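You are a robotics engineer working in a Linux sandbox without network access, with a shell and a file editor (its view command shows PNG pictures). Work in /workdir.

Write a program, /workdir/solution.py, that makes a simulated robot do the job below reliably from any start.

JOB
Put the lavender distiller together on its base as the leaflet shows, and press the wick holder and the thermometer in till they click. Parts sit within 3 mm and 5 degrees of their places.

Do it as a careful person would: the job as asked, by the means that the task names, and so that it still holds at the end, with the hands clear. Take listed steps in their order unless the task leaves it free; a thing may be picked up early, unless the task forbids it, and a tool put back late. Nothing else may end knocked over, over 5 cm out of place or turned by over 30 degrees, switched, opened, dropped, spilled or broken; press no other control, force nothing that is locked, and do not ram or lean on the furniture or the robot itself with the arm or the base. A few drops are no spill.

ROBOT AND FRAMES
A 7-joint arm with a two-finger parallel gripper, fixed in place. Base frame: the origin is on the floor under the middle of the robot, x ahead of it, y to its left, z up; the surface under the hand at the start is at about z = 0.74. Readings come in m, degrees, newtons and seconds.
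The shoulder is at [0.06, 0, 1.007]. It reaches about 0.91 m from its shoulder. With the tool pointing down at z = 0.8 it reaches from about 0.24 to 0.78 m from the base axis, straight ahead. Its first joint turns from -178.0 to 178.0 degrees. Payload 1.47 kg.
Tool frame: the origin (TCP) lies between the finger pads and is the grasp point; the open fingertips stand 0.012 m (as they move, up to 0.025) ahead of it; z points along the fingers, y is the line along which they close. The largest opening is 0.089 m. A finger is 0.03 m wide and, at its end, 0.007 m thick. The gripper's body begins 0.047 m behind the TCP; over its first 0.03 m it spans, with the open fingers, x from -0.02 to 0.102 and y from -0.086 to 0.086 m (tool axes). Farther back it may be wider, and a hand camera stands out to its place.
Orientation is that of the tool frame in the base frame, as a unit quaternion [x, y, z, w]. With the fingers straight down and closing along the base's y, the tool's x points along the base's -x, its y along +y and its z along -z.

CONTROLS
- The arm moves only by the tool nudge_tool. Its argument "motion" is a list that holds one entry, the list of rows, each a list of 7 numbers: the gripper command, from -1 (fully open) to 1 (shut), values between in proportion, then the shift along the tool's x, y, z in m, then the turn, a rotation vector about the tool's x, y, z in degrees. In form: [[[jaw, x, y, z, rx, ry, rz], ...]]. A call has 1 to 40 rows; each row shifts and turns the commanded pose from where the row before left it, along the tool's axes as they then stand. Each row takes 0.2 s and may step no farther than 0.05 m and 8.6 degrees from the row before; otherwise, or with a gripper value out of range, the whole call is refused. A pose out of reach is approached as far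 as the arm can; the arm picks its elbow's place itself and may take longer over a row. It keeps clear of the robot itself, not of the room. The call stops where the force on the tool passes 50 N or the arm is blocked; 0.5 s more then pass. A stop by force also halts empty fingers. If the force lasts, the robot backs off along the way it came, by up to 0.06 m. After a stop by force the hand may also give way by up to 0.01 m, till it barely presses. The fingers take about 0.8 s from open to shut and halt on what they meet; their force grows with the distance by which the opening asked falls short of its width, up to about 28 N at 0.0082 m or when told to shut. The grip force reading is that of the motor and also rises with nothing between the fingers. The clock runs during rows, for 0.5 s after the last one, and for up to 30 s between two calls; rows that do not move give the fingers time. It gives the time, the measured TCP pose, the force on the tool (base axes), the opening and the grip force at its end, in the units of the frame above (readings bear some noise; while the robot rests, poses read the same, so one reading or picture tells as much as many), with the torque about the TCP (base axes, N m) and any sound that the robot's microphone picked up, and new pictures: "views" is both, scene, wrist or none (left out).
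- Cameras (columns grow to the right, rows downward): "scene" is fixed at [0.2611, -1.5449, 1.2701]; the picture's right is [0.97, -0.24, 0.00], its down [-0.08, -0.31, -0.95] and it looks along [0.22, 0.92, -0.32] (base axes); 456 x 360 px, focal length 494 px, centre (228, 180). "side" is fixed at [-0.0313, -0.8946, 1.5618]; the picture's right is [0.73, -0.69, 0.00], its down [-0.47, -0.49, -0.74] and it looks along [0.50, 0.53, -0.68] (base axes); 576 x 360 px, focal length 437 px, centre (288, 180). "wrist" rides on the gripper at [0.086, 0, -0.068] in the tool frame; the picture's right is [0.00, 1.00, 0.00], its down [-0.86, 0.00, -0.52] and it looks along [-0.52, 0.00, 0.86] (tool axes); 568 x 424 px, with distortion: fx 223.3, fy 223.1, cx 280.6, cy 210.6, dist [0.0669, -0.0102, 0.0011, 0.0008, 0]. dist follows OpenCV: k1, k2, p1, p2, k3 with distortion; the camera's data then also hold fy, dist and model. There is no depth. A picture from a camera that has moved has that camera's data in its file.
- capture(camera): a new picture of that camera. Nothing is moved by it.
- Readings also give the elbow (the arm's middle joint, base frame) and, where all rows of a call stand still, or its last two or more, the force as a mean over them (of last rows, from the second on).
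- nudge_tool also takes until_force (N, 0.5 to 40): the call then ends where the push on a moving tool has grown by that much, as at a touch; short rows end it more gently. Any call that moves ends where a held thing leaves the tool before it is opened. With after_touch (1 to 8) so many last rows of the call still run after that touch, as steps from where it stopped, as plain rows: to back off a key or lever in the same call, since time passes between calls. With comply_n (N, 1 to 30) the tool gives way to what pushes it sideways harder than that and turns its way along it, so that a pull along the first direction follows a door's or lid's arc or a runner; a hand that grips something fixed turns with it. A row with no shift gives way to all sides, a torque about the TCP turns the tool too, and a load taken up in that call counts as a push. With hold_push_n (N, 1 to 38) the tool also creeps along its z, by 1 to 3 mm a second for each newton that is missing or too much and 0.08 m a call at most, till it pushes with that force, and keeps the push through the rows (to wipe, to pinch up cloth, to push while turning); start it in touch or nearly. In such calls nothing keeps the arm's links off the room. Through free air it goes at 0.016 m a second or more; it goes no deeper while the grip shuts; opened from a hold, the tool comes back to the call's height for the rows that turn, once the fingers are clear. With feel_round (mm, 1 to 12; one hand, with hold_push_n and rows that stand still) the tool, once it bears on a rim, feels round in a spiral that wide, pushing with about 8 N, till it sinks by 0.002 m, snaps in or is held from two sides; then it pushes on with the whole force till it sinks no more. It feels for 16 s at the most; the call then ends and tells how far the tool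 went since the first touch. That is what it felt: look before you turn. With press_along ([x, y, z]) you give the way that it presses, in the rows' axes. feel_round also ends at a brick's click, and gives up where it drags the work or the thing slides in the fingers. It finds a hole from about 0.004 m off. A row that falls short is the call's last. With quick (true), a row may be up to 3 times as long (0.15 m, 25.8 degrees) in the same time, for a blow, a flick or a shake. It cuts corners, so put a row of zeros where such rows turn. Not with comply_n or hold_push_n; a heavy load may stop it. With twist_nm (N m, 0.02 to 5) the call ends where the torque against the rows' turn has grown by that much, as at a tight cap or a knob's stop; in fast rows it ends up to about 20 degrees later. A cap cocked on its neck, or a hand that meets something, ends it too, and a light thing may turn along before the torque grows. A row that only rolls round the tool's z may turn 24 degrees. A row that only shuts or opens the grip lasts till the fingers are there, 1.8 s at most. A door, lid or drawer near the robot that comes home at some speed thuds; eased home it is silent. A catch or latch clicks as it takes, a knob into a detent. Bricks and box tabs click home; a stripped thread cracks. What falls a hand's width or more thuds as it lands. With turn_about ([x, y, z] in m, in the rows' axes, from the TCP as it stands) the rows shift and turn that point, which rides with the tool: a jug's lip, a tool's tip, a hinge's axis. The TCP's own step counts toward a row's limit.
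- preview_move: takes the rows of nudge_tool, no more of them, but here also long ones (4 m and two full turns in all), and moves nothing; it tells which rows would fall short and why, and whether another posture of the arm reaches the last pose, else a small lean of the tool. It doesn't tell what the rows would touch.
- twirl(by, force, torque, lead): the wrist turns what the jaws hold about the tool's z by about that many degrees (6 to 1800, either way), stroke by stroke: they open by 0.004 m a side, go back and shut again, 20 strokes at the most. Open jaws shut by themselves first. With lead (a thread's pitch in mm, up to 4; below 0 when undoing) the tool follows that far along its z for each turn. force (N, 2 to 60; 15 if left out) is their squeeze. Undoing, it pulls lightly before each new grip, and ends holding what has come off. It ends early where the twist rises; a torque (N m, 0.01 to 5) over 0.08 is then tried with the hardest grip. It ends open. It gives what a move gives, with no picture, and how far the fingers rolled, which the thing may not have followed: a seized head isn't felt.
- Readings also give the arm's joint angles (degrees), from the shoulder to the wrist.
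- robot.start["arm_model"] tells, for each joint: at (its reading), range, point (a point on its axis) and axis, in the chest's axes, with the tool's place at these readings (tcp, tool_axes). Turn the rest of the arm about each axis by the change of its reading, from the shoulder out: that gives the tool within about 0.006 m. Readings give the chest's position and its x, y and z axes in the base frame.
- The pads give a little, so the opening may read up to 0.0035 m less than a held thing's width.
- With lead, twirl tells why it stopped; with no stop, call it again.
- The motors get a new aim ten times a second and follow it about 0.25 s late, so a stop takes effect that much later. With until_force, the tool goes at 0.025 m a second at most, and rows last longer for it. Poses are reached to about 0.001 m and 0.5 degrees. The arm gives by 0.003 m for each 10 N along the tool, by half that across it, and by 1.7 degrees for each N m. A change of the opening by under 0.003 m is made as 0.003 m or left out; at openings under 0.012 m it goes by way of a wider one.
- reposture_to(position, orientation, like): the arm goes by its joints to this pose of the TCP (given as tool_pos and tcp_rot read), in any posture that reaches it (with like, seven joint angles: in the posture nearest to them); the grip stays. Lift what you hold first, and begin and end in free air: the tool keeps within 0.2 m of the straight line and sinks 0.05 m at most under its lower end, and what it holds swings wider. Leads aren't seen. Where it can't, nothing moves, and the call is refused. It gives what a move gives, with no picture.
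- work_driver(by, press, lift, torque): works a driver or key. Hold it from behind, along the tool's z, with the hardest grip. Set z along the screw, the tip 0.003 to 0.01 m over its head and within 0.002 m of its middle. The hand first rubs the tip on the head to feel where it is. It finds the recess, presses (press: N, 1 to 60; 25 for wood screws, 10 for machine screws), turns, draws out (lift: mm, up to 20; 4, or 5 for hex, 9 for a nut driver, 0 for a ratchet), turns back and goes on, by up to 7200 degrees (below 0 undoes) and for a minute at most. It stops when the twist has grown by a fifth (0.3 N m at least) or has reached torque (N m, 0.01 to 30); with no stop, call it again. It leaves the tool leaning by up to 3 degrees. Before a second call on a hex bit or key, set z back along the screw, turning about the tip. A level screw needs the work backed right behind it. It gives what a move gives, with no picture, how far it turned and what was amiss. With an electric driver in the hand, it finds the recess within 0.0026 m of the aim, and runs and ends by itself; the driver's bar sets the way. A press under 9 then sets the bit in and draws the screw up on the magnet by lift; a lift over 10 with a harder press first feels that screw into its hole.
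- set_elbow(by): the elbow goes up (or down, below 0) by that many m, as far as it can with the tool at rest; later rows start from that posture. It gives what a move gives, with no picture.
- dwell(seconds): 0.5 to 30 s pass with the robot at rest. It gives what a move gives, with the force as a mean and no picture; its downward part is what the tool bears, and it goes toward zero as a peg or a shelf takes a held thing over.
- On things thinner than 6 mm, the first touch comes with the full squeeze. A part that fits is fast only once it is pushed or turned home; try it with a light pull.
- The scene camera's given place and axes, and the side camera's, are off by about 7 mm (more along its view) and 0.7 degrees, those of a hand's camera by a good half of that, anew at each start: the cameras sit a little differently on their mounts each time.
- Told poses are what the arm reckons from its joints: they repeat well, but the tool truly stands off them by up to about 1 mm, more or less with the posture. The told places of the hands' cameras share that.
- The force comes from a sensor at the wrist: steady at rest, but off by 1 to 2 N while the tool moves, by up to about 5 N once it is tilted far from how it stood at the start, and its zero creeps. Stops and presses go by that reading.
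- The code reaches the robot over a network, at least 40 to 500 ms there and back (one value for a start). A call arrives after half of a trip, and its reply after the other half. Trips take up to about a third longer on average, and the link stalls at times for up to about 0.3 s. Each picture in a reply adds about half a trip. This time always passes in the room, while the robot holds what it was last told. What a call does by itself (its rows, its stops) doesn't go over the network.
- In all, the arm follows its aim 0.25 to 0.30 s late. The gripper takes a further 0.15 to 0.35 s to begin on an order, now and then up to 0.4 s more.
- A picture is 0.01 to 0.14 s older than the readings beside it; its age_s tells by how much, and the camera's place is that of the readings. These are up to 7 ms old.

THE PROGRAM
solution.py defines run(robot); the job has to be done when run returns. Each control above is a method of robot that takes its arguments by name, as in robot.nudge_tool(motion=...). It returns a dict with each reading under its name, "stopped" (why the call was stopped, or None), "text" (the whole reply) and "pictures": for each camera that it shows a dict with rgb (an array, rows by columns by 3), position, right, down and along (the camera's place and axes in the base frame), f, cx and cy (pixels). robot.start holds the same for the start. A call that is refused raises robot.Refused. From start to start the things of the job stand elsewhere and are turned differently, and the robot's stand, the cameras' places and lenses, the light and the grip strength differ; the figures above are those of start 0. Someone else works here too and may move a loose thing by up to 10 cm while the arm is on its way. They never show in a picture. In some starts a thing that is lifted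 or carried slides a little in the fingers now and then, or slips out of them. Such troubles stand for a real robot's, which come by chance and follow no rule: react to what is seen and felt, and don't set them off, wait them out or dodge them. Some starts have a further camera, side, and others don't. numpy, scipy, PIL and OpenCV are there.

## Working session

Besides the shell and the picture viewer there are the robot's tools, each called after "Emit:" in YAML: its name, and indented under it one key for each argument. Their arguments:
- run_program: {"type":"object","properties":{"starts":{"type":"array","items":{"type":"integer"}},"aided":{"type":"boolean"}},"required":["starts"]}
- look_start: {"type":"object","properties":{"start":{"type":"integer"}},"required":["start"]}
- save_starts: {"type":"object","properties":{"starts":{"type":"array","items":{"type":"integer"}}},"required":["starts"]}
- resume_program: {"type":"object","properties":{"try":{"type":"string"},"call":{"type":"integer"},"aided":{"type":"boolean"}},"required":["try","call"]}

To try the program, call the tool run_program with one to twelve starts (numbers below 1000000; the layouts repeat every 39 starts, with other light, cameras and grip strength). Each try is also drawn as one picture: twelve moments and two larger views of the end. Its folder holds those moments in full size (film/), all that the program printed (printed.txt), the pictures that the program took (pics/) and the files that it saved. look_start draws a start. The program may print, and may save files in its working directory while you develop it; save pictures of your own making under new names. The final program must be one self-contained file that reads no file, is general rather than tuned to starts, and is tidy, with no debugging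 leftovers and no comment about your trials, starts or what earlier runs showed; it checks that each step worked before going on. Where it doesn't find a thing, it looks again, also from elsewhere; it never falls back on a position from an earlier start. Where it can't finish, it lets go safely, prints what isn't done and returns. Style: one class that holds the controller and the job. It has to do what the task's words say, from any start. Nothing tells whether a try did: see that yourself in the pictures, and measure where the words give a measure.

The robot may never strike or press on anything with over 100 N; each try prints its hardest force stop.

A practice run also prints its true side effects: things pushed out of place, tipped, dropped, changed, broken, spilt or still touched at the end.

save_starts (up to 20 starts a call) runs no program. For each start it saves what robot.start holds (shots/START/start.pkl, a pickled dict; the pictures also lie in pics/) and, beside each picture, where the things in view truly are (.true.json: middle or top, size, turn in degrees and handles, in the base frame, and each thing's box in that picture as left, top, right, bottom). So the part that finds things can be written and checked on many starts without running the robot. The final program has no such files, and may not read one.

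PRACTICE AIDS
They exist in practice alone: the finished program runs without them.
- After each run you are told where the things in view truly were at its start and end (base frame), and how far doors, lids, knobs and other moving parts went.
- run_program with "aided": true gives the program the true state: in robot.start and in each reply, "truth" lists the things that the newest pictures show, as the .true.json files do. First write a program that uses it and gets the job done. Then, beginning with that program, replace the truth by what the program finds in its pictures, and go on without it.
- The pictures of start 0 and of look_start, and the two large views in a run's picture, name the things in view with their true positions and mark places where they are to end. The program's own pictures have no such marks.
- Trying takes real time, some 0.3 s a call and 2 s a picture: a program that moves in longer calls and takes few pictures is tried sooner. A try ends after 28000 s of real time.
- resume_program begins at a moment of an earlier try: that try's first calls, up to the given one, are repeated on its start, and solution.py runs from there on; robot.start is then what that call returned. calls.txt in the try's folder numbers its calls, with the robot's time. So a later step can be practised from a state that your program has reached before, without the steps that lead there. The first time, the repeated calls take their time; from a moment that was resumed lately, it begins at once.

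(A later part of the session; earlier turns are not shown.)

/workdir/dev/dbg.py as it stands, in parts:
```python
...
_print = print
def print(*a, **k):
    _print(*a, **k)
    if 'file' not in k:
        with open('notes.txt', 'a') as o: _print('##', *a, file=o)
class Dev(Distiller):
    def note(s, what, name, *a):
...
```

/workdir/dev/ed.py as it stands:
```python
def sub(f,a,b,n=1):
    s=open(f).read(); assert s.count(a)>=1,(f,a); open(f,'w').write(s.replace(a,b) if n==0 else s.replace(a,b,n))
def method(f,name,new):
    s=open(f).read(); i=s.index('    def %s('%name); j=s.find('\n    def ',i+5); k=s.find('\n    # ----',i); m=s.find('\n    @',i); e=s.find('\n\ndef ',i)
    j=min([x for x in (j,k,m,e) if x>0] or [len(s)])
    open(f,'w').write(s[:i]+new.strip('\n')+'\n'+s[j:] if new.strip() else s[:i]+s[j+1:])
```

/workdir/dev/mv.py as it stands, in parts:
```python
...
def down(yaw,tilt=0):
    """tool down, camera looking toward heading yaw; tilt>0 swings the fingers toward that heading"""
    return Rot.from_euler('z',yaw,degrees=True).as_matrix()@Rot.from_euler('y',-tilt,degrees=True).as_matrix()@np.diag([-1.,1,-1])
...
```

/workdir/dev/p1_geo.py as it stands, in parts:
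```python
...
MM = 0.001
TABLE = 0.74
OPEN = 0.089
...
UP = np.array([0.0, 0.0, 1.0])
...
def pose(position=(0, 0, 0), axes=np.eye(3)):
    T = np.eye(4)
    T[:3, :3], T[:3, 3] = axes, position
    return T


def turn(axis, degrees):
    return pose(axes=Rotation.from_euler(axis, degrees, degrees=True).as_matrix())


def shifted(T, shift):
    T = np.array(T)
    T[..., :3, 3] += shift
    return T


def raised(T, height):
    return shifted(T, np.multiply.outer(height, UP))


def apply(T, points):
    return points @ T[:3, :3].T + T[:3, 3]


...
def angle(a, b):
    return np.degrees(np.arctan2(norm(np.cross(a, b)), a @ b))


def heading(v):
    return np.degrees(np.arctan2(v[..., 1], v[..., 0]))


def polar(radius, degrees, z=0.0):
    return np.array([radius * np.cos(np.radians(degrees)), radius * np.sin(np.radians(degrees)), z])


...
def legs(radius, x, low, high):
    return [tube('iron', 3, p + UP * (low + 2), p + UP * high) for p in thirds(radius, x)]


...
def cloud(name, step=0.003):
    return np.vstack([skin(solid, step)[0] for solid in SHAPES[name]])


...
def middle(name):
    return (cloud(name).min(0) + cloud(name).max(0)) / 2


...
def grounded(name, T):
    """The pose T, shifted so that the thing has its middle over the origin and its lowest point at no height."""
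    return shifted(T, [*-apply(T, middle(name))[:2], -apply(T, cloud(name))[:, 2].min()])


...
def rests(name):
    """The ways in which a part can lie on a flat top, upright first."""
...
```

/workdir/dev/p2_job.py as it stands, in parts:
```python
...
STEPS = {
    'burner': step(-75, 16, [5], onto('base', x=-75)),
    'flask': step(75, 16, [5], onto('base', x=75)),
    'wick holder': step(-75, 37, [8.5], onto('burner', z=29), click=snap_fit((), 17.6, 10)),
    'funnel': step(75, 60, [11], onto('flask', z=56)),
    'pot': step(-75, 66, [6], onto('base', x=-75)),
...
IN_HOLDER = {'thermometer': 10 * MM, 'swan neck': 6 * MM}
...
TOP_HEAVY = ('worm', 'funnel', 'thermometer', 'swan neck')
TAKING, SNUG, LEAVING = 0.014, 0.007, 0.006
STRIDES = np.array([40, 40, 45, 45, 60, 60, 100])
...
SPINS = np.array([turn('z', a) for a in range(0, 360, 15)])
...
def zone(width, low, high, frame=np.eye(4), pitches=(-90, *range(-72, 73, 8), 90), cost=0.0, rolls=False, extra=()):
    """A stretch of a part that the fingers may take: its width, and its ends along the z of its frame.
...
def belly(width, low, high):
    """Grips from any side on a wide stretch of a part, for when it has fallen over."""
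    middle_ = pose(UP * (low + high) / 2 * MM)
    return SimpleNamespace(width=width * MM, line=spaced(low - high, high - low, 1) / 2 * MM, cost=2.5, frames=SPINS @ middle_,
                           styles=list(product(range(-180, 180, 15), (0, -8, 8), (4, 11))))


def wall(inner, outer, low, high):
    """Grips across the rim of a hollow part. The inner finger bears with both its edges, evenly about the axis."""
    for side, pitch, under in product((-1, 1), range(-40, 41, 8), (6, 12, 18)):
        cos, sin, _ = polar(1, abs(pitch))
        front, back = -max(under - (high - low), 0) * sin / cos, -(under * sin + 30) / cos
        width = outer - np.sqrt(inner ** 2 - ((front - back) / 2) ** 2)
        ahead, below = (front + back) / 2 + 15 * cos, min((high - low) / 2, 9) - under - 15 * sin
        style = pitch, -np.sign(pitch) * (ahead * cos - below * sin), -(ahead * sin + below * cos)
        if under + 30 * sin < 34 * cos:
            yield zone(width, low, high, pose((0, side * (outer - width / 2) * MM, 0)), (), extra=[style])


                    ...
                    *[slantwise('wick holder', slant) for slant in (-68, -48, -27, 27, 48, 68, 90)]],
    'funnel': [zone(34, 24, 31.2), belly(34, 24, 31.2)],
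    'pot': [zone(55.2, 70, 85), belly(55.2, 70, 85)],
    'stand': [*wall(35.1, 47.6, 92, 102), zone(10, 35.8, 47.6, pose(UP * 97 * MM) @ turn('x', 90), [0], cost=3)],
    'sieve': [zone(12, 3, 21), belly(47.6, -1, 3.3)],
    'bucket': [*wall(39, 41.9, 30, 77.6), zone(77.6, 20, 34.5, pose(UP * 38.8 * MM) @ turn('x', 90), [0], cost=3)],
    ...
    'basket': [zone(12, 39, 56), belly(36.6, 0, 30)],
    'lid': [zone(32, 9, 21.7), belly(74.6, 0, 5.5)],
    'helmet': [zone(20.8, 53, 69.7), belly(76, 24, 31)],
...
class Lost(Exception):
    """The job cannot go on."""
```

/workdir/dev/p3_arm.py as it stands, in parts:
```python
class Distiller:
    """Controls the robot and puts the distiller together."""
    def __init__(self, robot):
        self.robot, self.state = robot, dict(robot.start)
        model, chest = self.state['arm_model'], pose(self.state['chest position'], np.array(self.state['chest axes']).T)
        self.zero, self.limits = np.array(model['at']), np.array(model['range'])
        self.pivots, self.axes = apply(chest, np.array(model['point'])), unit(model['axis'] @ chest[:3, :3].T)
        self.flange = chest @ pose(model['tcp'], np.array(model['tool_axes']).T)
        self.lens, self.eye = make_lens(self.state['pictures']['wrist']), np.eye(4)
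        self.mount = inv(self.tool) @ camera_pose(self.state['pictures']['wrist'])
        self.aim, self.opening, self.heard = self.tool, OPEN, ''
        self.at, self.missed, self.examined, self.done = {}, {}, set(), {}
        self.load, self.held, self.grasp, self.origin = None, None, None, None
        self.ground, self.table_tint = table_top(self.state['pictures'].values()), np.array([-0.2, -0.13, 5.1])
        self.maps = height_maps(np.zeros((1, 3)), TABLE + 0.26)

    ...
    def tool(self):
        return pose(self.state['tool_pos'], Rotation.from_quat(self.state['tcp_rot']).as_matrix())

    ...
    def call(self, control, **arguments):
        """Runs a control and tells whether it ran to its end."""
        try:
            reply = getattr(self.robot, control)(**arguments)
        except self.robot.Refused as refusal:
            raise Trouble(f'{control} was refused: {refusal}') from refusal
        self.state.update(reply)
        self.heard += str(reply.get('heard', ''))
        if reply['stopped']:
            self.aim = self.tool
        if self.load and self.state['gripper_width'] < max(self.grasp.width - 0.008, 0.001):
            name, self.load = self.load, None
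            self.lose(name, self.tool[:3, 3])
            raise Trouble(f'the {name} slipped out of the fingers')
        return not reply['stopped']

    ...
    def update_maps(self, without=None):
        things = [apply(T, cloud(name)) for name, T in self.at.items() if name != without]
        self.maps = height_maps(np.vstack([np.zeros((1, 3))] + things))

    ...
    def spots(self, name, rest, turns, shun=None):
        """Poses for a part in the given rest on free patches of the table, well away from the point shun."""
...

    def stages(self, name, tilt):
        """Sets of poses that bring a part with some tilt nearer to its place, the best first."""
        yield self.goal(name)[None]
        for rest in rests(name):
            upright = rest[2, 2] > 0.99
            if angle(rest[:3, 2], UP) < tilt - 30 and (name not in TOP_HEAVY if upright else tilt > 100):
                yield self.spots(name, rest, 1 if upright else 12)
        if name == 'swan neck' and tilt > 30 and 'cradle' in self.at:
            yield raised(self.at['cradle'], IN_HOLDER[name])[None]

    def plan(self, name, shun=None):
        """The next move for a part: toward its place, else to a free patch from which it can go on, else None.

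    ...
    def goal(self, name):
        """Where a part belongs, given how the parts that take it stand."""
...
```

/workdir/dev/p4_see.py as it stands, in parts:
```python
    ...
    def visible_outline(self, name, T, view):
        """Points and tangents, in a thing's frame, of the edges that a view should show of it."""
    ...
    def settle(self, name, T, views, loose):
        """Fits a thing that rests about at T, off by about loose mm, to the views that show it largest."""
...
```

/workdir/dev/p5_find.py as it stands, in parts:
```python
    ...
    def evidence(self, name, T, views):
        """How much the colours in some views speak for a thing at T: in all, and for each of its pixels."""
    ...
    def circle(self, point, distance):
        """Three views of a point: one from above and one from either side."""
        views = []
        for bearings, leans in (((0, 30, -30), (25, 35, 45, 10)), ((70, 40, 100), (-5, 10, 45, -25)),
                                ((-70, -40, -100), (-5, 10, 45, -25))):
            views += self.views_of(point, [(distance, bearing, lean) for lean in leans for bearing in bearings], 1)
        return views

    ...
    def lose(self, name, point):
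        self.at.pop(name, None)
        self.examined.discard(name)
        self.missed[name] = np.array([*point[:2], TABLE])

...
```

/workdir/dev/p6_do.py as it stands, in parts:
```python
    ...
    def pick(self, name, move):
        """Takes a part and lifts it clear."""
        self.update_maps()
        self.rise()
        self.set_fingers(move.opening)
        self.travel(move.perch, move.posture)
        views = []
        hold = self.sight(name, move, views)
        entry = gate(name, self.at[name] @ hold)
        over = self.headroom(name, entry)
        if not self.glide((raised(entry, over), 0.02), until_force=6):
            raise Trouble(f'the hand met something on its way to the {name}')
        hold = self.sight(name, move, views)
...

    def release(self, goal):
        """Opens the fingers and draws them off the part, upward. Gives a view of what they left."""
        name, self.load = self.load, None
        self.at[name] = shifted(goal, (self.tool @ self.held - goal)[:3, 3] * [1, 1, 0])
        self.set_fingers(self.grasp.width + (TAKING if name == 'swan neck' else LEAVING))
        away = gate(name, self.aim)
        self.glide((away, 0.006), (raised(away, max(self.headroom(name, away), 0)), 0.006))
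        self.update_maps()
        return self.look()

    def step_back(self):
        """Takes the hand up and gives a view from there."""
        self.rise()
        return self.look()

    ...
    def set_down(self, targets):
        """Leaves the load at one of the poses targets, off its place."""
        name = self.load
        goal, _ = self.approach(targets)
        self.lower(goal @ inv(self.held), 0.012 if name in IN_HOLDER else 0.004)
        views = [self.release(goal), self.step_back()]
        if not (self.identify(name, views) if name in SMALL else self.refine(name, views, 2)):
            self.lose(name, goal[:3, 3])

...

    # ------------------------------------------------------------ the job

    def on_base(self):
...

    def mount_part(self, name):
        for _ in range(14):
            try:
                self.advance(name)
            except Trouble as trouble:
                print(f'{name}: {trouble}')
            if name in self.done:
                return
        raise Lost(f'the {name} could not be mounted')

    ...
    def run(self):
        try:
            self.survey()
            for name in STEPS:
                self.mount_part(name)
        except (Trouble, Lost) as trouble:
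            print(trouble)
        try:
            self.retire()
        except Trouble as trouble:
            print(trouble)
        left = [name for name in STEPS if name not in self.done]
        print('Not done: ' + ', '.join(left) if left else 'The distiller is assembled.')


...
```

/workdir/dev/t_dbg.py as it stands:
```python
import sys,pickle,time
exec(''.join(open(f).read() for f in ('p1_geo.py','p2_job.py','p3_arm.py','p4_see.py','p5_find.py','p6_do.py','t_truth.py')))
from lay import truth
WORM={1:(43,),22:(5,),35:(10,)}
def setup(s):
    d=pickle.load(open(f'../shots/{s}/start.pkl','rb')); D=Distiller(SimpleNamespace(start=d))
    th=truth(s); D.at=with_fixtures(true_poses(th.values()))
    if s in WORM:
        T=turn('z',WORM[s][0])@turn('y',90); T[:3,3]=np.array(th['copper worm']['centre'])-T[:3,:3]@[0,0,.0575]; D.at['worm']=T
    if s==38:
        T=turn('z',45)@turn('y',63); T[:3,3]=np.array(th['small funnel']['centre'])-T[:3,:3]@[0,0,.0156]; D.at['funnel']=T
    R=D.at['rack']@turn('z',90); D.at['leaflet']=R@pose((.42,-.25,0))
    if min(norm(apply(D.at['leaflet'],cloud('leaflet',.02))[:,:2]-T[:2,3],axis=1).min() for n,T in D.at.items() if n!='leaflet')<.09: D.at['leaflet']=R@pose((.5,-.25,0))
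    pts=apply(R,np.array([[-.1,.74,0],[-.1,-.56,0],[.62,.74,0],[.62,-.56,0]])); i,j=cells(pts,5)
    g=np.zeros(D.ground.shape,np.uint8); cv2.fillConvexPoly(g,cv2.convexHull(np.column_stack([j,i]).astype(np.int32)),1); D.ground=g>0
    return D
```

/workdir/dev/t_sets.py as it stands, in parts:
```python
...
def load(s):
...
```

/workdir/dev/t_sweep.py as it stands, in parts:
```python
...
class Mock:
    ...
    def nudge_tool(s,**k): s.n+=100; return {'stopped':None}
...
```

```bash
cd /workdir; cat dev/dbg.py | head -120; cat dev/t_drop.py; cat dev/build.sh; for s in 19 24 35 38 61; do echo == $s; grep -E "^##|swung" runs/016_start$s/notes.txt | cut -c1-170; grep -E " sink " runs/016_start$s/notes.txt | awk '{print $3}' | uniq -c | awk '$1>1{printf "%s x%s; ", $2,$1}'; echo; done
```

```text
# ======================= development wrapper =======================
import pickle, time, os, traceback
np.set_printoptions(precision=1, suppress=True, linewidth=200)
class Tap:
    def __init__(s, robot):
        s.r = robot; s.start = robot.start; s.Refused = robot.Refused; s.n = 0; s.log = []; s.truth = {}; s.pics = 0; s.notes = []
        s.see(robot.start)
    def see(s, r):
        for t in r.get('truth') or []: s.truth[t['name']] = t
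    def __getattr__(s, name):
        def f(**kw):
            t = time.time()
            try: r = getattr(s.r, name)(**kw)
            except s.Refused as e:
                s.log.append((name, kw, str(e))); raise
            s.n += 1; s.see(r); s.pics += name == 'capture'
            s.log.append((name, kw, r))
            with open('trace.txt', 'a') as o:
                o.write('%d %s t=%.1f real=%.1f p=%s w=%s F=%s q=%s %s %s\n' % (s.n, name, r.get('time', 0), time.time() - t, r.get('tool_pos'), r.get('gripper_width'), r.get('ft_force'), r.get('joint angles'), kw.get('until_force', ''), (r.get('stopped') or '')[:90] + ' ' + str(r.get('heard', ''))))
            return r
        return f
def diff(A, B):
    return (B - A)[:3, 3] * 1e3, Rotation.from_matrix(B[:3, :3] @ A[:3, :3].T).as_rotvec(degrees=True)
_print = print
def print(*a, **k):
    _print(*a, **k)
    if 'file' not in k:
        with open('notes.txt', 'a') as o: _print('##', *a, file=o)
class Dev(Distiller):
    def note(s, what, name, *a):
        s.robot.notes.append((s.robot.n, what, name, a if what in ('load', 'placed') else None, dict(s.at) if what in ('load','plan','placed') else None))
        tr = true_poses(s.robot.truth.values()).get(name); out = [s.robot.n, what, name]
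        if what == 'refine':
            out += ['moved', *diff(a[0], a[1]), 'q %.2f e %.1f' % (a[2], a[3])]
            if tr is not None: out += ['vs truth', (apply(a[1], middle(name)) - apply(tr, middle(name))) * 1e3]
        elif what == 'load':
            out += ['moved', diff(a[0], a[1])[0], 'q %.2f' % a[2], 'alt', *diff(a[0], a[3]), 'q %.2f' % a[4], 'SLID' if a[4] > a[2] + (.03 if name in ('stand','bucket','swan neck') else .12) else '']
            if tr is not None: out += ['vs truth', (apply(s.tool @ a[1], middle(name)) - apply(tr, middle(name))) * 1e3 @ s.tool[:3, :3], 'tilt %.1f/%.1f' % (angle((s.tool @ a[1])[:3, 2], UP), angle(tr[:3, 2], UP))]
        elif what == 'swung': out += [*diff(a[0], a[1]), 'q %.2f -> %.2f' % a[2:4]]
        elif what == 'width': out += ['%.1f of %.1f' % (a[0] * 1e3, a[1] * 1e3)]
        elif what == 'sink': out += [a[0] * 1e3, a[1], a[2]]
        elif what == 'press': out += [a[0], a[1] * 1e3, a[2], 'z %.4f' % a[3], a[4], 'true z', [t['foot_top_z'] for t in s.robot.truth.values() if t['name'] in ('wick holder', 'thermometer')]]
        elif what == 'guess' or what == 'found' and s.robot.n < 30: return
        elif what == 'found':
            out += ['%.0f e %.1f q %.2f' % a[1:4]]
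            if tr is not None: out += ['vs truth', (apply(a[0], middle(name)) - apply(tr, middle(name))) * 1e3, 'ang %d' % angle(a[0][:3, 2], tr[:3, 2])]
        elif what == 'identify':
            f = sorted(a[0], key=lambda f: -f[0]); other = [g for g in f if angle(g[1][:3, 2], f[0][1][:3, 2]) > 20][:2]
            out += ['%.2f tilt %d off %d;' % (g[0], angle(g[1][:3, 2], UP), angle(g[1][:3, 2], tr[:3, 2]) if tr is not None else -1) for g in f[:1] + other]
        elif what == 'placed':
            out += ['free', (apply(a[1], middle(name)) - apply(a[0], middle(name))) * 1e3, 'tilt %.1f q %.2f' % (angle(a[1][:3, 2], UP), a[2])]
            if tr is not None: out += ['true', (inv(s.at['base']) @ tr)[:3, 3] * 1e3, 'tilt', angle(tr[:3, 2], UP).round(), 'seen', (inv(s.at['base']) @ s.at[name])[:3, 3] * 1e3]
        elif what == 'plan':
            m = a[0]; out += [m.final, 'cost %.1f lean %d' % (m.grasp.cost, angle(m.perch[:3, 2], -UP)), m.posture.round()]
        else: out += list(a)
        with open('notes.txt', 'a') as o: print(*out, file=o)
    tries = 0
    def advance(s, name):
        try: Distiller.advance(s, name)
        except Trouble as e:
            s.tries += 1
            if s.tries > 7: raise Lost('DBG ABORT ' + str(e))
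            raise
        if s.robot.n > 900: raise Lost('DBG ABORT calls')
def run(robot):
    tap = Tap(robot); D = Dev(tap); t = time.time()
    try: D.run()
    except Exception: traceback.print_exc()
    print('calls', tap.n, 'pics', tap.pics, 'real %.0f' % (time.time() - t), 'cpu %.0f' % time.process_time(), 'sim', D.state['time'], 'eye', *diff(np.eye(4), D.eye))
    pickle.dump((robot.start, tap.log), open('log.pkl', 'wb')); pickle.dump(([n for n in tap.notes if n[4] is not None], D.eye, D.ground), open('notes.pkl', 'wb'))
exec(open('t_dbg.py').read())
names=sys.argv[3:] or list(STEPS)
N=int(sys.argv[1]); top=int(sys.argv[2])
for n in names:
    n=n.replace('_',' ')
    for ri,rest in enumerate(rests(n)):
        res=[];tmax=0; rng=np.random.default_rng(ri)
        if ri==0 or angle(rest[:3,2],UP)>top: continue
        for trial in range(N):
            s=int(rng.integers(39)); D=setup(s)
            for o in STEPS:
                if o==n: break
                D.at[o]=D.goal(o); D.done[o]=None
            old=D.at.pop(n); D.update_maps()
            room=clearance(D.maps.tight>TABLE+.002)*CELL
            for k in range(500):
                f=rng.uniform(0,1); c=(old*f+D.goal(n)*(1-f))[:3,3]+polar(rng.uniform(0,.08+k/3000),rng.uniform(0,360)); c[2]=TABLE
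                T=pose(c)@turn('z',rng.uniform(0,360))@rest; gap=room[cells(apply(T,cloud(n,.008)))].min()
                if gap>.004 and D.ground[cells(c,5)]: break
            D.at[n]=T; out=''
            for k in range(5):
                t=time.process_time()
                try: part,m=D.next_move(n)
                except (Lost,Trouble) as e: out+='X(s%d r%.2f g%d h%d)'%(s,norm(c[:2]-[.06,0]),gap*1e3,(heading(T[:3,2])-heading(c)+180)%360-180); tmax=max(tmax,time.process_time()-t); break
                tmax=max(tmax,time.process_time()-t)
                held=inv(m.hold); D.load=part; D.held=held; D.grasp=m.grasp; D.state['joint angles']=m.posture
                D.at.pop(part); D.update_maps()
                try: g,p,q=D.berth(m.targets)
                except Trouble: out+='B'; break
                D.load=None; D.at[part]=g
                out+='o' if part!=n else 'F' if m.final else '%d>'%angle(g[:3,2],UP)
                if m.final and part==n: break
            res.append(out)
        print(n,'tilt %d'%angle(rest[:3,2],UP),'max %.0fs'%tmax,' '.join(res),flush=True)
#!/bin/bash
# build.sh [truth|dbg|final]
cd /workdir/dev
case $1 in
 truth) cat p1_geo.py p2_job.py p3_arm.py p4_see.py p5_truth.py p6_do.py t_truth.py dbg.py > ../solution.py;;
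 dbg) cat p1_geo.py p2_job.py p3_arm.py p4_see.py p5_find.py p6_do.py t_truth.py dbg.py > ../solution.py;;
 *) cat p1_geo.py p2_job.py p3_arm.py p4_see.py p5_find.py p6_do.py | grep -v '^ *self\.note(' > ../solution.py;;
esac
python3 -m py_compile ../solution.py && wc -l ../solution.py
== 19
## column: the column slipped out of the fingers
351 swung worm [ 0.1 -0.1  0.5] [-0.2  0.1  0. ] q 0.49 -> 0.51
## The distiller is assembled.
## calls 459 pics 138 real 978 cpu 102 sim 856.3 eye [-0.7  0.7 -5.3] [-0.2  0.1  0. ]
flask x8; wick x4; 
== 24
333 swung helmet [0.7 0.4 0.7] [ 0.1 -0.4 -0. ] q 0.50 -> 0.54
## The distiller is assembled.
## calls 387 pics 122 real 780 cpu 81 sim 687.7 eye [-0.6 -0.7  3.1] [ 0.2  0.2 -0.3]
wick x3; 
== 35
302 swung worm [0.4 0.2 2. ] [-0.4  1.  -0. ] q 0.50 -> 0.52
## The distiller is assembled.
## calls 427 pics 131 real 848 cpu 89 sim 762.1 eye [-1.1  1.2 -2.1] [ 0.  -0.4  0.1]
wick x3; lid x4; 
== 38
## The distiller is assembled.
## calls 403 pics 122 real 865 cpu 83 sim 823.2 eye [-3.9  3.4 -0.7] [-0.2 -0.2  0.2]
wick x3; 
== 61
53 swung worm [-0.3 -0.7  0.2] [-0.3 -0.2 -0.9] q 0.44 -> 0.57
323 swung worm [-3.9  0.7 -0.9] [ 0.4  2.2 -0. ] q 0.46 -> 0.52
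## The distiller is assembled.
## calls 443 pics 132 real 913 cpu 93 sim 780.9 eye [ 5.3  2.9 -2.1] [-0.4 -0.1  0.1]
wick x3; lid x5; 
```

```bash
cd /workdir; sed -n 160,170p runs/016_start26/trace.txt | cut -c1-260; grep -n -B3 -A3 "held thing" runs/016_start19/trace.txt | cut -c1-260; grep -A12 "column slipped" runs/016_start19/notes.txt | grep -v refine | cut -c1-200; cat dev/t_dbg.py; cat dev/ed.py
```

```text
160 capture t=0.0 real=0.8 p=None w=None F=None q=None   
161 nudge_tool t=341.6 real=3.1 p=[0.3344, 0.5467, 0.8025] w=0.048 F=[-0.4, -0.3, 0.1] q=[62.6, 38.1, 0.9, 91.0, -0.8, 51.2, -1.8] 6  
162 capture t=0.0 real=0.8 p=None w=None F=None q=None   
163 nudge_tool t=345.2 real=1.4 p=[0.3339, 0.5476, 0.7741] w=0.048 F=[-0.6, -0.4, 0.3] q=[62.6, 40.9, 1.0, 91.3, -1.0, 48.0, -1.6] 3.5  
164 nudge_tool t=346.8 real=1.5 p=[0.3339, 0.5476, 0.7746] w=0.0332 F=[-0.5, -0.2, -0.1] q=[62.5, 40.7, 1.1, 91.7, -0.9, 47.5, -1.7]   
165 nudge_tool t=349.6 real=2.6 p=[0.3342, 0.547, 0.9048] w=0.0 F=[-0.2, -0.4, 0.4] q=[61.7, 30.5, 2.1, 85.7, -1.1, 63.7, -1.6]  stopped in row 11: the held thing left the tool; the commanded pose is now the measured on 
166 nudge_tool t=351.6 real=1.0 p=[0.3343, 0.547, 0.9047] w=0.0884 F=[-0.5, -0.4, -0.2] q=[61.7, 30.5, 2.1, 85.6, -1.1, 63.8, -1.6]   
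167 reposture_to t=353.3 real=1.1 p=[0.3067, 0.4899, 0.9429] w=0.0884 F=[-0.4, -0.1, 0.0] q=[60.7, 2.4, 2.6, 128.1, -0.2, 24.5, 0.0]   
168 capture t=0.0 real=0.8 p=None w=None F=None q=None   
169 reposture_to t=355.4 real=0.7 p=[0.3113, 0.552, 0.9465] w=0.0884 F=[-0.5, -0.5, -0.2] q=[65.7, 18.9, 0.4, 99.4, -2.3, 50.3, -31.6]   
170 reposture_to t=356.9 real=0.7 p=[0.3032, 0.5815, 0.947] w=0.0884 F=[-0.8, -0.6, -0.4] q=[68.2, 35.6, 1.2, 70.3, -5.6, 76.5, -62.8]   
295-295 nudge_tool t=570.9 real=1.5 p=[0.3461, 0.4094, 0.8074] w=0.0556 F=[0.4, 0.2, 0.4] q=[55.2, 18.7, 0.0, 121.5, -0.3, 39.6, -4.4]   
296-296 nudge_tool t=573.8 real=2.4 p=[0.3455, 0.4093, 0.9388] w=0.0556 F=[0.1, 0.6, -0.9] q=[54.2, 6.9, 1.1, 113.4, -0.4, 59.5, -4.4]   
297-297 capture t=0.0 real=0.7 p=None w=None F=None q=None   
298:298 reposture_to t=575.8 real=1.1 p=[0.5095, 0.376, 0.9707] w=0.0236 F=[3.2, -3.9, -1.0] q=[41.3, 22.8, -1.0, 86.3, -0.9, 71.1, -6.4]  the held thing left the tool; the commanded pose is now the measured one thud
299-299 nudge_tool t=577.7 real=1.2 p=[0.5023, 0.3846, 0.9712] w=0.0888 F=[0.3, 0.3, 0.3] q=[41.6, 22.6, -0.4, 86.6, -0.5, 70.8, -6.5]   
300-300 reposture_to t=579.1 real=0.7 p=[0.4906, 0.3673, 0.9562] w=0.0888 F=[0.1, 0.3, 0.4] q=[41.4, 10.3, -0.9, 109.8, -0.1, 47.6, -3.3]   
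301-301 reposture_to t=580.4 real=0.5 p=[0.4613, 0.3357, 0.9428] w=0.0888 F=[0.3, 0.6, 0.3] q=[41.0, -2.2, -1.1, 133.4, -0.5, 23.7, 0.5]   
## column: the column slipped out of the fingers
308 found column 28063 e 3.3 q 0.63 vs truth [ 0.6 -0.1 -1.4] ang 90
316 identify column 1.01 tilt 90 off 89; 0.69 tilt 92 off 89; 0.29 tilt 0 off 89;
316 plan column True cost 0.8 lean 34 [ 58.  17.   0. 116. -47.  23.  70.]
323 width column 56.0 of 56.0
325 load column moved [-0.   0.3 -0.3] q 0.70 alt [ 0.   0.4 -0.4] [-0.2 -0.6  0.3] q 0.71  vs truth [-0.6  0.2  2. ] tilt 90.0/90.0
330 load column moved [ 0.4 -0.  -0.2] q 0.64 alt [ 0.5 -0.  -0.4] [-0.1  0.5  0. ] q 0.62  vs truth [ 0.2 -0.2  2.3] tilt 0.4/1.0
332 sink column [ 0.5 -0.1 -0.5] [0.0, -0.3, 0.9] [0.01, -0.06, -0.01]
import sys,pickle,time
exec(''.join(open(f).read() for f in ('p1_geo.py','p2_job.py','p3_arm.py','p4_see.py','p5_find.py','p6_do.py','t_truth.py')))
from lay import truth
WORM={1:(43,),22:(5,),35:(10,)}
def setup(s):
    d=pickle.load(open(f'../shots/{s}/start.pkl','rb')); D=Distiller(SimpleNamespace(start=d))
    th=truth(s); D.at=with_fixtures(true_poses(th.values()))
    if s in WORM:
        T=turn('z',WORM[s][0])@turn('y',90); T[:3,3]=np.array(th['copper worm']['centre'])-T[:3,:3]@[0,0,.0575]; D.at['worm']=T
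    if s==38:
        T=turn('z',45)@turn('y',63); T[:3,3]=np.array(th['small funnel']['centre'])-T[:3,:3]@[0,0,.0156]; D.at['funnel']=T
    R=D.at['rack']@turn('z',90); D.at['leaflet']=R@pose((.42,-.25,0))
    if min(norm(apply(D.at['leaflet'],cloud('leaflet',.02))[:,:2]-T[:2,3],axis=1).min() for n,T in D.at.items() if n!='leaflet')<.09: D.at['leaflet']=R@pose((.5,-.25,0))
    pts=apply(R,np.array([[-.1,.74,0],[-.1,-.56,0],[.62,.74,0],[.62,-.56,0]])); i,j=cells(pts,5)
    g=np.zeros(D.ground.shape,np.uint8); cv2.fillConvexPoly(g,cv2.convexHull(np.column_stack([j,i]).astype(np.int32)),1); D.ground=g>0
    return D
def sub(f,a,b,n=1):
    s=open(f).read(); assert s.count(a)>=1,(f,a); open(f,'w').write(s.replace(a,b) if n==0 else s.replace(a,b,n))
def method(f,name,new):
    s=open(f).read(); i=s.index('    def %s('%name); j=s.find('\n    def ',i+5); k=s.find('\n    # ----',i); m=s.find('\n    @',i); e=s.find('\n\ndef ',i)
    j=min([x for x in (j,k,m,e) if x>0] or [len(s)])
    open(f,'w').write(s[:i]+new.strip('\n')+'\n'+s[j:] if new.strip() else s[:i]+s[j+1:])
```

```bash
cd /workdir/dev; export OMP_NUM_THREADS=1; ./build.sh dbg; (timeout 550 python3 t_drop.py 5 181 burner flask wick_holder funnel pot stand sieve > /tmp/d1.txt 2>&1 &) ; timeout 550 python3 t_drop.py 5 181 bucket column worm basket lid helmet swan_neck thermometer > /tmp/d2.txt 2>&1; cat /tmp/d1.txt /tmp/d2.txt
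```

```text
1722 ../solution.py
burner tilt 89 max 1s 89>0>F 89>0>F 89>0>F o89>0>F 89>0>F
burner tilt 134 max 1s 89>0>F 89>89>0>F 89>89>0>F 89>89>0>F 89>89>0>F
burner tilt 180 max 1s 89>89>0>F 89>89>0>F 89>89>0>F 89>89>0>F 89>89>0>F
flask tilt 89 max 0s F F F 89>F 89>F
flask tilt 109 max 1s 109>F 109>F o109>F 109>F 109>F
flask tilt 180 max 1s 89>89>F 89>89>F 89>89>F o89>89>F o89>89>F
wick holder tilt 63 max 2s 63>F 62>F 63>F F F
wick holder tilt 89 max 3s 89>0>F 89>0>F 89>0>F 89>0>F 89>0>F
wick holder tilt 138 max 2s 89>89>0>F 89>89>0>F 89>89>0>F 89>89>0>F o89>89>0>F
wick holder tilt 180 max 2s 138>89>89>0>F 138>89>89>0>F o138>89>89>0> 138>89>89>0>F 138>89>89>0>F
funnel tilt 62 max 2s F F 62>F F F
funnel tilt 180 max 1s X(s32 r0.36 g14 h75) X(s10 r0.33 g16 h173) X(s30 r0.37 g8 h110) X(s23 r0.37 g8 h16) X(s28 r0.40 g10 h10)
pot tilt 40 max 1s F F F oF F
pot tilt 58 max 0s F F F F F
pot tilt 101 max 11s X(s31 r0.61 g48 h-25) F F oF X(s12 r0.72 g30 h-104)
pot tilt 127 max 13s X(s28 r0.50 g47 h-13) F X(s15 r0.58 g24 h175) X(s36 r0.66 g56 h15) 40>F
pot tilt 180 max 2s X(s26 r0.60 g46 h-22) X(s31 r0.67 g118 h127) X(s10 r0.65 g25 h139) X(s37 r0.40 g21 h-111) X(s13 r0.61 g25 h-110)
bucket tilt 89 max 15s X(s18 r0.53 g29 h96) F F 89>F 89>F
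bucket tilt 180 max 1s X(s32 r0.59 g60 h134) X(s10 r0.53 g51 h161) X(s26 r0.65 g9 h-129) X(s26 r0.60 g6 h-40) X(s8 r0.63 g57 h-136)
column tilt 89 max 2s F F F F 89>F
column tilt 180 max 3s 89>89>F 89>89>F 89>89>F 89>89>F 89>89>F
worm tilt 89 max 1s F F F F F
worm tilt 180 max 2s X(s32 r0.28 g13 h-161) X(s10 r0.45 g20 h39) X(s19 r0.42 g35 h-35) X(s7 r0.56 g52 h-42) X(s11 r0.65 g60 h-17)
basket tilt 82 max 1s F F F 82>F 82>F
basket tilt 136 max 2s 82>F X(s10 r0.80 g160 h75) 82>F 82>F 82>82>F
basket tilt 180 max 1s 82>82>F 82>0>F 82>0>F 82>82>F 82>82>F
lid tilt 89 max 1s F X(s19 r0.74 g118 h33) F 89>F F
lid tilt 180 max 0s X(s32 r0.71 g138 h142) X(s10 r0.62 g168 h174) X(s26 r0.55 g22 h-141) X(s26 r0.51 g27 h120) X(s29 r0.69 g9 h-141)
helmet tilt 61 max 1s 60>F F F F F
helmet tilt 104 max 0s F F F 60>F F
helmet tilt 130 max 1s 61>F 61>F 130>F 61>F 61>F
helmet tilt 180 max 0s 61>F 61>F 61>F 61>F 61>F
swan neck tilt 88 max 23s F F F 88>F 88>F
swan neck tilt 88 max 22s 88>F 0>F 88>F F F
thermometer tilt 89 max 1s F F 89>F 89>F F
thermometer tilt 180 max 0s X(s32 r0.47 g16 h21) X(s10 r0.47 g37 h121) X(s22 r0.43 g46 h-125) X(s19 r0.53 g12 h-157) X(s2 r0.36 g12 h-169)
```

```bash
cd /workdir/dev; sleep 60; cat /tmp/d1.txt | tail -6; cat t_truth.py | head -50; grep -n "mass\|weight" ../shots/0/pics/*true.json | head -3; python3 - <<'E'
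import json,glob
f=sorted(glob.glob('../shots/0/pics/*scene*.true.json'))[0]
d=json.load(open(f)); print(json.dumps(d)[:900])
E
```

```text
pot tilt 127 max 13s X(s28 r0.50 g47 h-13) F X(s15 r0.58 g24 h175) X(s36 r0.66 g56 h15) 40>F
pot tilt 180 max 2s X(s26 r0.60 g46 h-22) X(s31 r0.67 g118 h127) X(s10 r0.65 g25 h139) X(s37 r0.40 g21 h-111) X(s13 r0.61 g25 h-110)
stand tilt 77 max 13s F F X(s17 r0.71 g24 h82) 77>F 77>F
stand tilt 180 max 1s X(s32 r0.72 g100 h133) X(s10 r0.62 g19 h160) X(s26 r0.71 g33 h-151) X(s26 r0.70 g39 h-73) X(s17 r0.79 g79 h144)
sieve tilt 135 max 2s X(s18 r0.45 g70 h37) X(s19 r0.63 g82 h145) X(s3 r0.52 g37 h-137) X(s1 r0.66 g16 h91) X(s35 r0.53 g7 h131)
sieve tilt 180 max 1s 135>X(s32 r0.46 g12 h-134) 135>X(s10 r0.57 g24 h128) 135>X(s26 r0.65 g29 h-151) 135>X(s26 r0.64 g72 h142) 135>X(s27 r0.48 g15 h128)
import numpy as np
NAMES={'distiller base':'base','spirit burner':'burner','oil flask':'flask','small funnel':'funnel','cooler stand':'stand','copper pot':'pot','sieve plate':'sieve','copper column':'column','lavender basket':'basket','onion helmet':'helmet','cooling bucket':'bucket','copper worm':'worm','bucket lid':'lid','swan neck':'swan neck','wick holder':'wick holder','thermometer':'thermometer'}
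def true_poses(things):
    out={}
    for t in things:
        if t['name'] not in NAMES: continue
        n=NAMES[t['name']]; yaw=t['yaw']; tilt=t['tilt']
        if tilt>20 and n=='wick holder': yaw+=180
        T=turn('z',yaw)@turn('y',tilt)
        mid=np.array([0,0,middle(n)[2]]) if n!='swan neck' else np.array([0,0,.054])
        T[:3,3]=np.array(t['centre'])-T[:3,:3]@mid
        if tilt==0 and abs(t['foot_top_z'][0]-T[2,3])<.002: T[2,3]=t['foot_top_z'][0]
        out[n]=T
    return out
def with_fixtures(out):
    if 'thermometer' in out: out['rack']=raised(out['thermometer'],-.010)@pose((-.0828,0,0))
    if 'swan neck' in out: out['cradle']=raised(out['swan neck'],-.006)
    return out
{"time_s": 0.0, "things": [{"name": "distiller base", "centre": [0.602, -0.109, 0.776], "size": [0.29, 0.15, 0.072], "yaw": -17.0, "tilt": 0, "foot_top_z": [0.74, 0.812], "box": [175, 167, 270, 202]}, {"name": "spirit burner", "centre": [0.337, 0.248, 0.754], "size": [0.044, 0.044, 0.029], "yaw": -68.0, "tilt": 0, "foot_top_z": [0.74, 0.769], "box": [126, 159, 139, 168]}, {"name": "oil flask", "centre": [0.331, -0.34, 0.768], "size": [0.036, 0.036, 0.056], "yaw": -69.0, "tilt": 0, "foot_top_z": [0.74, 0.796], "box": [135, 210, 146, 233]}, {"name": "small funnel", "centre": [0.327, 0.143, 0.755], "size": [0.034, 0.034, 0.031], "yaw": -128.0, "tilt": 0, "foot_top_z": [0.74, 0.771], "box": [126, 166, 136, 174]}, {"name": "cooler stand", "centre": [0.624, -0.362, 0.791], "size": [0.096, 0.096, 0.102], "yaw": 16.0, "tilt": 0, "foot_top_z": [0.74, 0.842], "box": [236, 182, 272, 224]}, {"name":
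```

```bash
cd /workdir/dev; export OMP_NUM_THREADS=1; cat > /tmp/e.py <<'E'
exec(open('ed.py').read())
sub('p2_job.py',"TAKING, SNUG,","TOPPLING = {'funnel': 95, 'sieve': 50, 'lid': 66, 'pot': 78}\nTAKING, SNUG,")
sub('p2_job.py',"""def wall(inner, outer, low, high):
    \"\"\"Grips across the rim of a hollow part. The inner finger bears with both its edges, evenly about the axis.\"\"\"
""","""def underside(width, low, high):
    \"\"\"Grips on a stretch from below, for when the part lies upside down.\"\"\"
    return zone(width, -high, -low, turn('x', 180), cost=2.5)


def leg(radius, low, high):
    \"\"\"Grips on any of three legs.\"\"\"
    stretch = belly(6, low, high)
    stretch.frames = np.array([turn('z', a) @ pose(polar(radius, 0, (low + high) / 2) * MM) @ spin
                               for a in (90, 210, 330) for spin in SPINS[::3]])
    return stretch


def wall(inner, outer, low, high):
    \"\"\"Grips across the rim of a hollow part. The inner finger bears with both its edges, evenly about the axis.\"\"\"
""")
sub('p2_job.py',"belly(34, 24, 31.2)],","belly(34, 24, 31.2), underside(8.2, 0, 11)],")
sub('p2_job.py',"turn('x', 90), [0], cost=3)],\n    'sieve'","turn('x', 90), [0], cost=3),\n              leg(42.8, 30, 70)],\n    'sieve'")
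sub('p2_job.py',"turn('x', 90), [0], cost=3)],\n    'column'","turn('x', 90), [0], cost=3),\n               belly(84.4, 10, 26)],\n    'column'")
sub('p2_job.py',"belly(74.6, 0, 5.5)]","belly(85.8, 5, 9.3)]")
sub('p3_arm.py',"""        if name == 'swan neck' and tilt > 30""","""        if tilt > TOPPLING.get(name, 180) + 30:
            yield self.spots(name, grounded(name, turn('y', TOPPLING[name])), 12)
        if name == 'swan neck' and tilt > 30""")
E
python3 /tmp/e.py; (timeout 550 python3 t_drop.py 5 181 funnel  sieve lid stand > /tmp/d1.txt 2>&1 &) ; timeout 550 python3 t_drop.py 5 181 bucket pot  > /tmp/d2.txt 2>&1; sleep 20; cat /tmp/d1.txt /tmp/d2.txt
```

```text
funnel tilt 62 max 2s F F 62>F F F
funnel tilt 180 max 1s 95>F 95>95>F 95>F 95>F 95>F
sieve tilt 135 max 2s 50>F 50>F 135>50>F 50>F 50>F
sieve tilt 180 max 0s 135>50>F 135>50>F 135>50>F 135>50>F 135>50>F
lid tilt 89 max 1s F 89>F F 89>F F
lid tilt 180 max 1s 89>F 89>F 89>F 89>89>F 89>F
stand tilt 77 max 19s F F X(s17 r0.71 g24 h82) F F
stand tilt 180 max 6s 77>F 77>F 180>77>77>F 77>F 77>77>F
bucket tilt 89 max 0s F F F F 89>F
bucket tilt 180 max 0s 89>89>F 89>89>F 89>89>F 89>89>F 89>89>F
pot tilt 40 max 1s F F F oF F
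pot tilt 58 max 0s F F F F F
pot tilt 101 max 12s X(s31 r0.61 g48 h-25) F F oF X(s12 r0.72 g30 h-104)
pot tilt 127 max 17s X(s28 r0.50 g47 h-13) F X(s15 r0.58 g24 h175) X(s36 r0.66 g56 h15) 40>F
pot tilt 180 max 2s X(s26 r0.60 g46 h-22) X(s31 r0.67 g118 h127) X(s10 r0.65 g25 h139) X(s37 r0.40 g21 h-111) X(s13 r0.61 g25 h-110)
```

```bash
cd /workdir/dev; export OMP_NUM_THREADS=1; cat > /tmp/e.py <<'E'
exec(open('ed.py').read())
sub('p2_job.py',", 'pot': 78}","}")
method('p3_arm.py','stages','''
    def stages(self, name, tilt):
        """Sets of poses that bring a part with some tilt nearer to its place, the best first."""
        yield self.goal(name)[None]
        brink = [grounded(name, turn('y', TOPPLING[name]))] if name in TOPPLING else []
        for rest in sorted(rests(name) + brink, key=lambda T: -T[2, 2]):
            upright = rest[2, 2] > 0.99
            if angle(rest[:3, 2], UP) < tilt - 30 and (name not in TOP_HEAVY if upright else tilt > 100):
                yield self.spots(name, rest, 1 if upright else 12)
        if name == 'swan neck' and tilt > 30 and 'cradle' in self.at:
            yield raised(self.at['cradle'], IN_HOLDER[name])[None]
''')
sub('p6_do.py',"def release(self, goal):","def release(self, goal, play=LEAVING):")
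sub('p6_do.py',"(TAKING if name == 'swan neck' else LEAVING))","(TAKING if name == 'swan neck' else play))")
sub('p6_do.py',"views = [self.release(goal), self.step_back()]","views = [self.release(goal, TAKING if name in TOPPLING else LEAVING), self.step_back()]")
E
python3 /tmp/e.py;  timeout 550 python3 t_drop.py 6 181 lid; grep -h "refine" ../runs/016_start*/notes.txt | grep -E "flask|stand|wick|funnel" | awk '{n=$3; for(i=1;i<=NF;i++){if($i=="q")q=$(i+1); if($i=="e")e=$(i+1)}; print n,q,e}' | sort -k1,1 -k3,3n | awk '{c[$1]++; if(c[$1]<5)print}'; cat t_log.py
```

```text
lid tilt 89 max 1s F 89>F F 89>F F F
lid tilt 180 max 1s 89>F 89>F 89>F 89>89>F 89>F 89>F
flask 0.53 0.0
flask 0.83 0.0
flask 0.85 0.7
flask 0.74 1.1
funnel 0.55 1.2
funnel 0.63 1.2
funnel 0.84 1.2
funnel 0.79 1.3
stand 0.98 0.5
stand 0.78 0.8
stand 0.73 0.9
stand 0.66 1.0
wick 0.51 -0.1
wick 0.68 -0.1
wick 0.44 0.0
wick 0.49 0.0
exec(open('t_sets.py').read())
np.set_printoptions(precision=1,suppress=True,linewidth=200)
def logs(run):
    st,log=pickle.load(open(f'../runs/{run}/log.pkl','rb')); return st,[l for l in log if not isinstance(l[2],str)]
def view_at(D,log,n):
    for l in log[:n]:
        D.state.update({k:v for k,v in l[2].items() if k!='pictures'})
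    D.robot.pic=log[n-1][2]['pictures']['wrist']; v=D.look(); v.truth=true_poses(log[n-1][2].get('truth') or []); return v
def opened(run):
    st,log=logs(run); r=Fake(); r.start=st; D=Distiller(r); D.note=lambda *a:None
    import re
    m=re.search(r'eye \[(.*?)\] \[(.*?)\]',open(f'../runs/{run}/printed.txt').read())
    D.eye=pose(np.array(m[1].split(),float)*MM,Rotation.from_rotvec(np.array(m[2].split(),float),degrees=True).as_matrix())
    return D,log
if __name__=='__main__' and 't_log' in sys.argv[0]:
    ims=[]; cache={}
    for a in sys.argv[1:]:
        run,ns=a.split(':'); log=logs(run)[1]
        for n in map(int,ns.split(',')):
            im=log[n-1][2]['pictures']['wrist']['rgb'][110:370,150:410,::-1]; im=cv2.resize(im,(400,400),interpolation=cv2.INTER_CUBIC); cv2.putText(im,f'{run[4:]}:{n}',(4,14),0,.5,(0,0,255)); ims.append(im)
    ims+=[ims[0]*0]*(-len(ims)%4)
    cv2.imwrite('/tmp/o.png',np.vstack([np.hstack(ims[i:i+4]) for i in range(0,len(ims),4)]))
```

```bash
cd /workdir/dev; export OMP_NUM_THREADS=1; for a in 72 76 80; do sed -i -E "s/'lid': [0-9]+\}/'lid': $a}/" p2_job.py; timeout 550 python3 t_drop.py 6 181 lid | tail -1; done; grep -n TOPPLING p2_job.py
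```

```text
lid tilt 180 max 1s 89>F 89>F 89>F 89>89>F 89>F 89>F
lid tilt 180 max 1s 76>F 76>F 76>F 76>F 76>F 76>F
lid tilt 180 max 0s 80>F 80>F 80>F 80>F 80>F 80>F
46:TOPPLING = {'funnel': 95, 'sieve': 50, 'lid': 80}
```

```bash
cd /workdir/dev; export OMP_NUM_THREADS=1; sed -i -E "s/'lid': [0-9]+\}/'lid': 77}/" p2_job.py; cat > /tmp/e.py <<'E'
exec(open('ed.py').read())
sub('p3_arm.py',"self.at, self.missed, self.examined, self.done = {}, {}, set(), {}","self.at, self.missed, self.examined, self.done, self.shaken = {}, {}, set(), {}, False")
sub('p3_arm.py',"""            self.lose(name, self.tool[:3, 3])
""","""            self.lose(name, self.tool[:3, 3])
            self.shaken = bool(self.done) and norm((self.tool - self.at['base'])[:2, 3]) < 0.25
""")
sub('p6_do.py',"""    # ------------------------------------------------------------ the job
""",'''    def inspect(self):
        """Looks the distiller over. A part that has left its place counts as not mounted, and so do those on it."""
        self.update_maps()
        views, self.shaken = self.circle(apply(self.at['base'], UP * 0.08), 0.33), False
        for name in list(self.done):
            borne = all(on == 'base' or on in self.done for on, _, _ in STEPS[name].guides)
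            self.note('inspect', name, self.evidence(name, self.at[name], views)[1], self.settle(name, self.at[name], views, 1.5), [len(self.visible_outline(name, self.at[name], v)[0]) for v in views])
            if not borne or self.evidence(name, self.at[name], views)[1] < -1.0:
                del self.done[name]
                self.lose(name, self.at[name][:3, 3])

    # ------------------------------------------------------------ the job
''')
method('p6_do.py','mount_part','''
    def assemble(self):
        """Works on the first part that is not mounted, until none is left."""
        tries = dict.fromkeys(STEPS, 0)
        while self.shaken or self.left():
            try:
                if self.shaken:
                    self.inspect()
                for name in self.left()[:1]:
                    tries[name] += 1
                    if tries[name] > 16:
                        raise Lost(f'the {name} could not be mounted')
                    self.advance(name)
                    self.shaken = not self.left()
            except Trouble as trouble:
                print(trouble)

    def left(self):
        return [name for name in STEPS if name not in self.done]
''')
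sub('p6_do.py',"""            for name in STEPS:
                self.mount_part(name)
""","""            self.assemble()
""")
sub('p6_do.py',"""        left = [name for name in STEPS if name not in self.done]
        print('Not done: ' + ', '.join(left) if left else 'The distiller is assembled.')""","""        print('Not done: ' + ', '.join(self.left()) if self.left() else 'The distiller is assembled.')""")
sub('p6_do.py',"""        self.update_maps()
        views, self.shaken = self.circle(apply(self.at['base'], UP * 0.08), 0.33), False
""","""        self.shaken = False
        self.update_maps()
        views = self.circle(apply(self.at['base'], UP * 0.08), 0.33)
""")
sub('dbg.py',"        elif what == 'swung':","        elif what == 'inspect': out += ['e %.1f q %.2f' % (a[0], a[1][1]), (a[1][0] - s.at[name])[:3, 3] * 1e3, a[2]]\n        elif what == 'swung':")
sub('dbg.py',"""    tries = 0
    def advance(s, name):
        try: Distiller.advance(s, name)
        except Trouble as e:
            s.tries += 1
            if s.tries > 7: raise Lost('DBG ABORT ' + str(e))
            raise
        if s.robot.n > 900: raise Lost('DBG ABORT calls')
""","""    tries = None; count = None; table_mode = False; picked = False
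    def advance(s, name):
        if s.tries is None:
            s.tries = dict.fromkeys(STEPS, 0); s.rng = np.random.default_rng(int(abs(s.robot.start['tool_pos'][0]) * 1e4) + SALT)
            s.drops = {n for n in STEPS if s.rng.random() < DROP.get(n, DROP.get('*', 0))}
        try: Distiller.advance(s, name)
        except Trouble as e:
            s.tries[name] += 1
            if s.tries[name] > 5: raise Lost('DBG ABORT ' + str(e))
            raise
        if s.robot.n > 1800: raise Lost('DBG ABORT calls')
    def assemble(s):
        try: Distiller.assemble(s)
        except Lost as e:
            if not DROP or 'calls' in str(e): raise
            print('LOST', e, '-> table mode'); s.table_mode = True
            for name in s.left()[1:]:
                s.picked = False
                for k in range(8):
                    try:
                        if not s.picked: s.advance(name)
                    except Trouble as t: print(t)
                    except Lost as t: print('LOST', t); break
    def install(s, name):
        if not s.table_mode: return Distiller.install(s, name)
        if name in s.drops: s.fall()
        s.picked = True; print('table ok', name); s.set_down(s.origin[None])
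    def lower(s, target, entry):
        if s.load in s.drops: s.fall()
        return Distiller.lower(s, target, entry)
    def call(s, control, **kw):
        ok = Distiller.call(s, control, **kw)
        if s.load and s.load in s.drops and control == 'reposture_to':
            s.aim = pose(kw['position'], Rotation.from_quat(kw['orientation']).as_matrix())
            if s.rng.random() < .3: s.fall(.03)
        elif s.load and s.load in s.drops and control == 'capture' and s.rng.random() < .3: s.fall()
        return ok
    def fall(s, speed=0):
        name = s.load; s.drops.discard(name)
        d = polar(-speed, heading(s.aim[:3, 3]) + s.rng.choice([-70, 70])); loc = d @ s.aim[:3, :3]
        jaw = 1 - 2 * min(s.grasp.width + .02, OPEN) / OPEN
        h = apply(s.tool @ s.held, cloud(name))[:, 2].min() - TABLE
        s.robot.nudge_tool(motion=[[[jaw, *map(float, loc), 0, 0, 0]] * 3 + [[jaw, 0, 0, 0, 0, 0, 0]] * 4 + [[1, 0, 0, 0, 0, 0, 0]] * 7]); s.aim = shifted(s.aim, 3 * d)
        print('DROP', name, 'n', s.robot.n, 'h %.0f' % (h * 1e3), 'speed', speed, 'at', s.aim[:2, 3] * 1e3, 'base dist %.0f' % (norm((s.aim - s.at['base'])[:2, 3]) * 1e3))
        Distiller.call(s, 'dwell', seconds=.5)
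        print('DROP FAILED', name)
""")
sub('dbg.py',"class Tap:","DROP = {}; SALT = 0\nclass Tap:")
sub('dbg.py',"""            if tr is not None: out += ['vs truth', (apply(a[0], middle(name)) - apply(tr, middle(name))) * 1e3, 'ang %d' % angle(a[0][:3, 2], tr[:3, 2])]""","""            out += ['at', a[0][:2, 3] * 1e3, 'tilt %d' % angle(a[0][:3, 2], UP)]
            if tr is not None: out += ['vs truth', (apply(a[0], middle(name)) - apply(tr, middle(name))) * 1e3, 'tilt %d' % angle(tr[:3, 2], UP)]""")
sub('dbg.py',"    def note(s, what, name, *a):","    drops = ()\n    def note(s, what, name, *a):")
sub('dbg.py',"""def print(*a, **k):
    _print(*a, **k)
""","""def print(*a, **k):
    if 'file' in k or not DROP or str(a[0]).startswith(('LOST', 'Not', 'The d', 'calls')): _print(*a, **k)
""")
E
python3 /tmp/e.py; cat > build.sh <<'E'
#!/bin/bash
# build.sh [dbg [DROP-dict [SALT]] | final]
cd /workdir/dev
case $1 in
 dbg) D=${2:-'{}'}; cat p1_geo.py p2_job.py p3_arm.py p4_see.py p5_find.py p6_do.py t_truth.py dbg.py | sed "s/^DROP = {}; SALT = 0/DROP = $D; SALT = ${3:-0}/" > ../solution.py;;
 *) cat p1_geo.py p2_job.py p3_arm.py p4_see.py p5_find.py p6_do.py | grep -v '^ *self\.note(' > ../solution.py;;
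esac
python3 -m py_compile ../solution.py && wc -l ../solution.py
E
./build.sh dbg "{'*': 1}" 1; grep -n "^DROP" ../solution.py
```

```text
1801 ../solution.py
1693:DROP = {'*': 1}; SALT = 1
```

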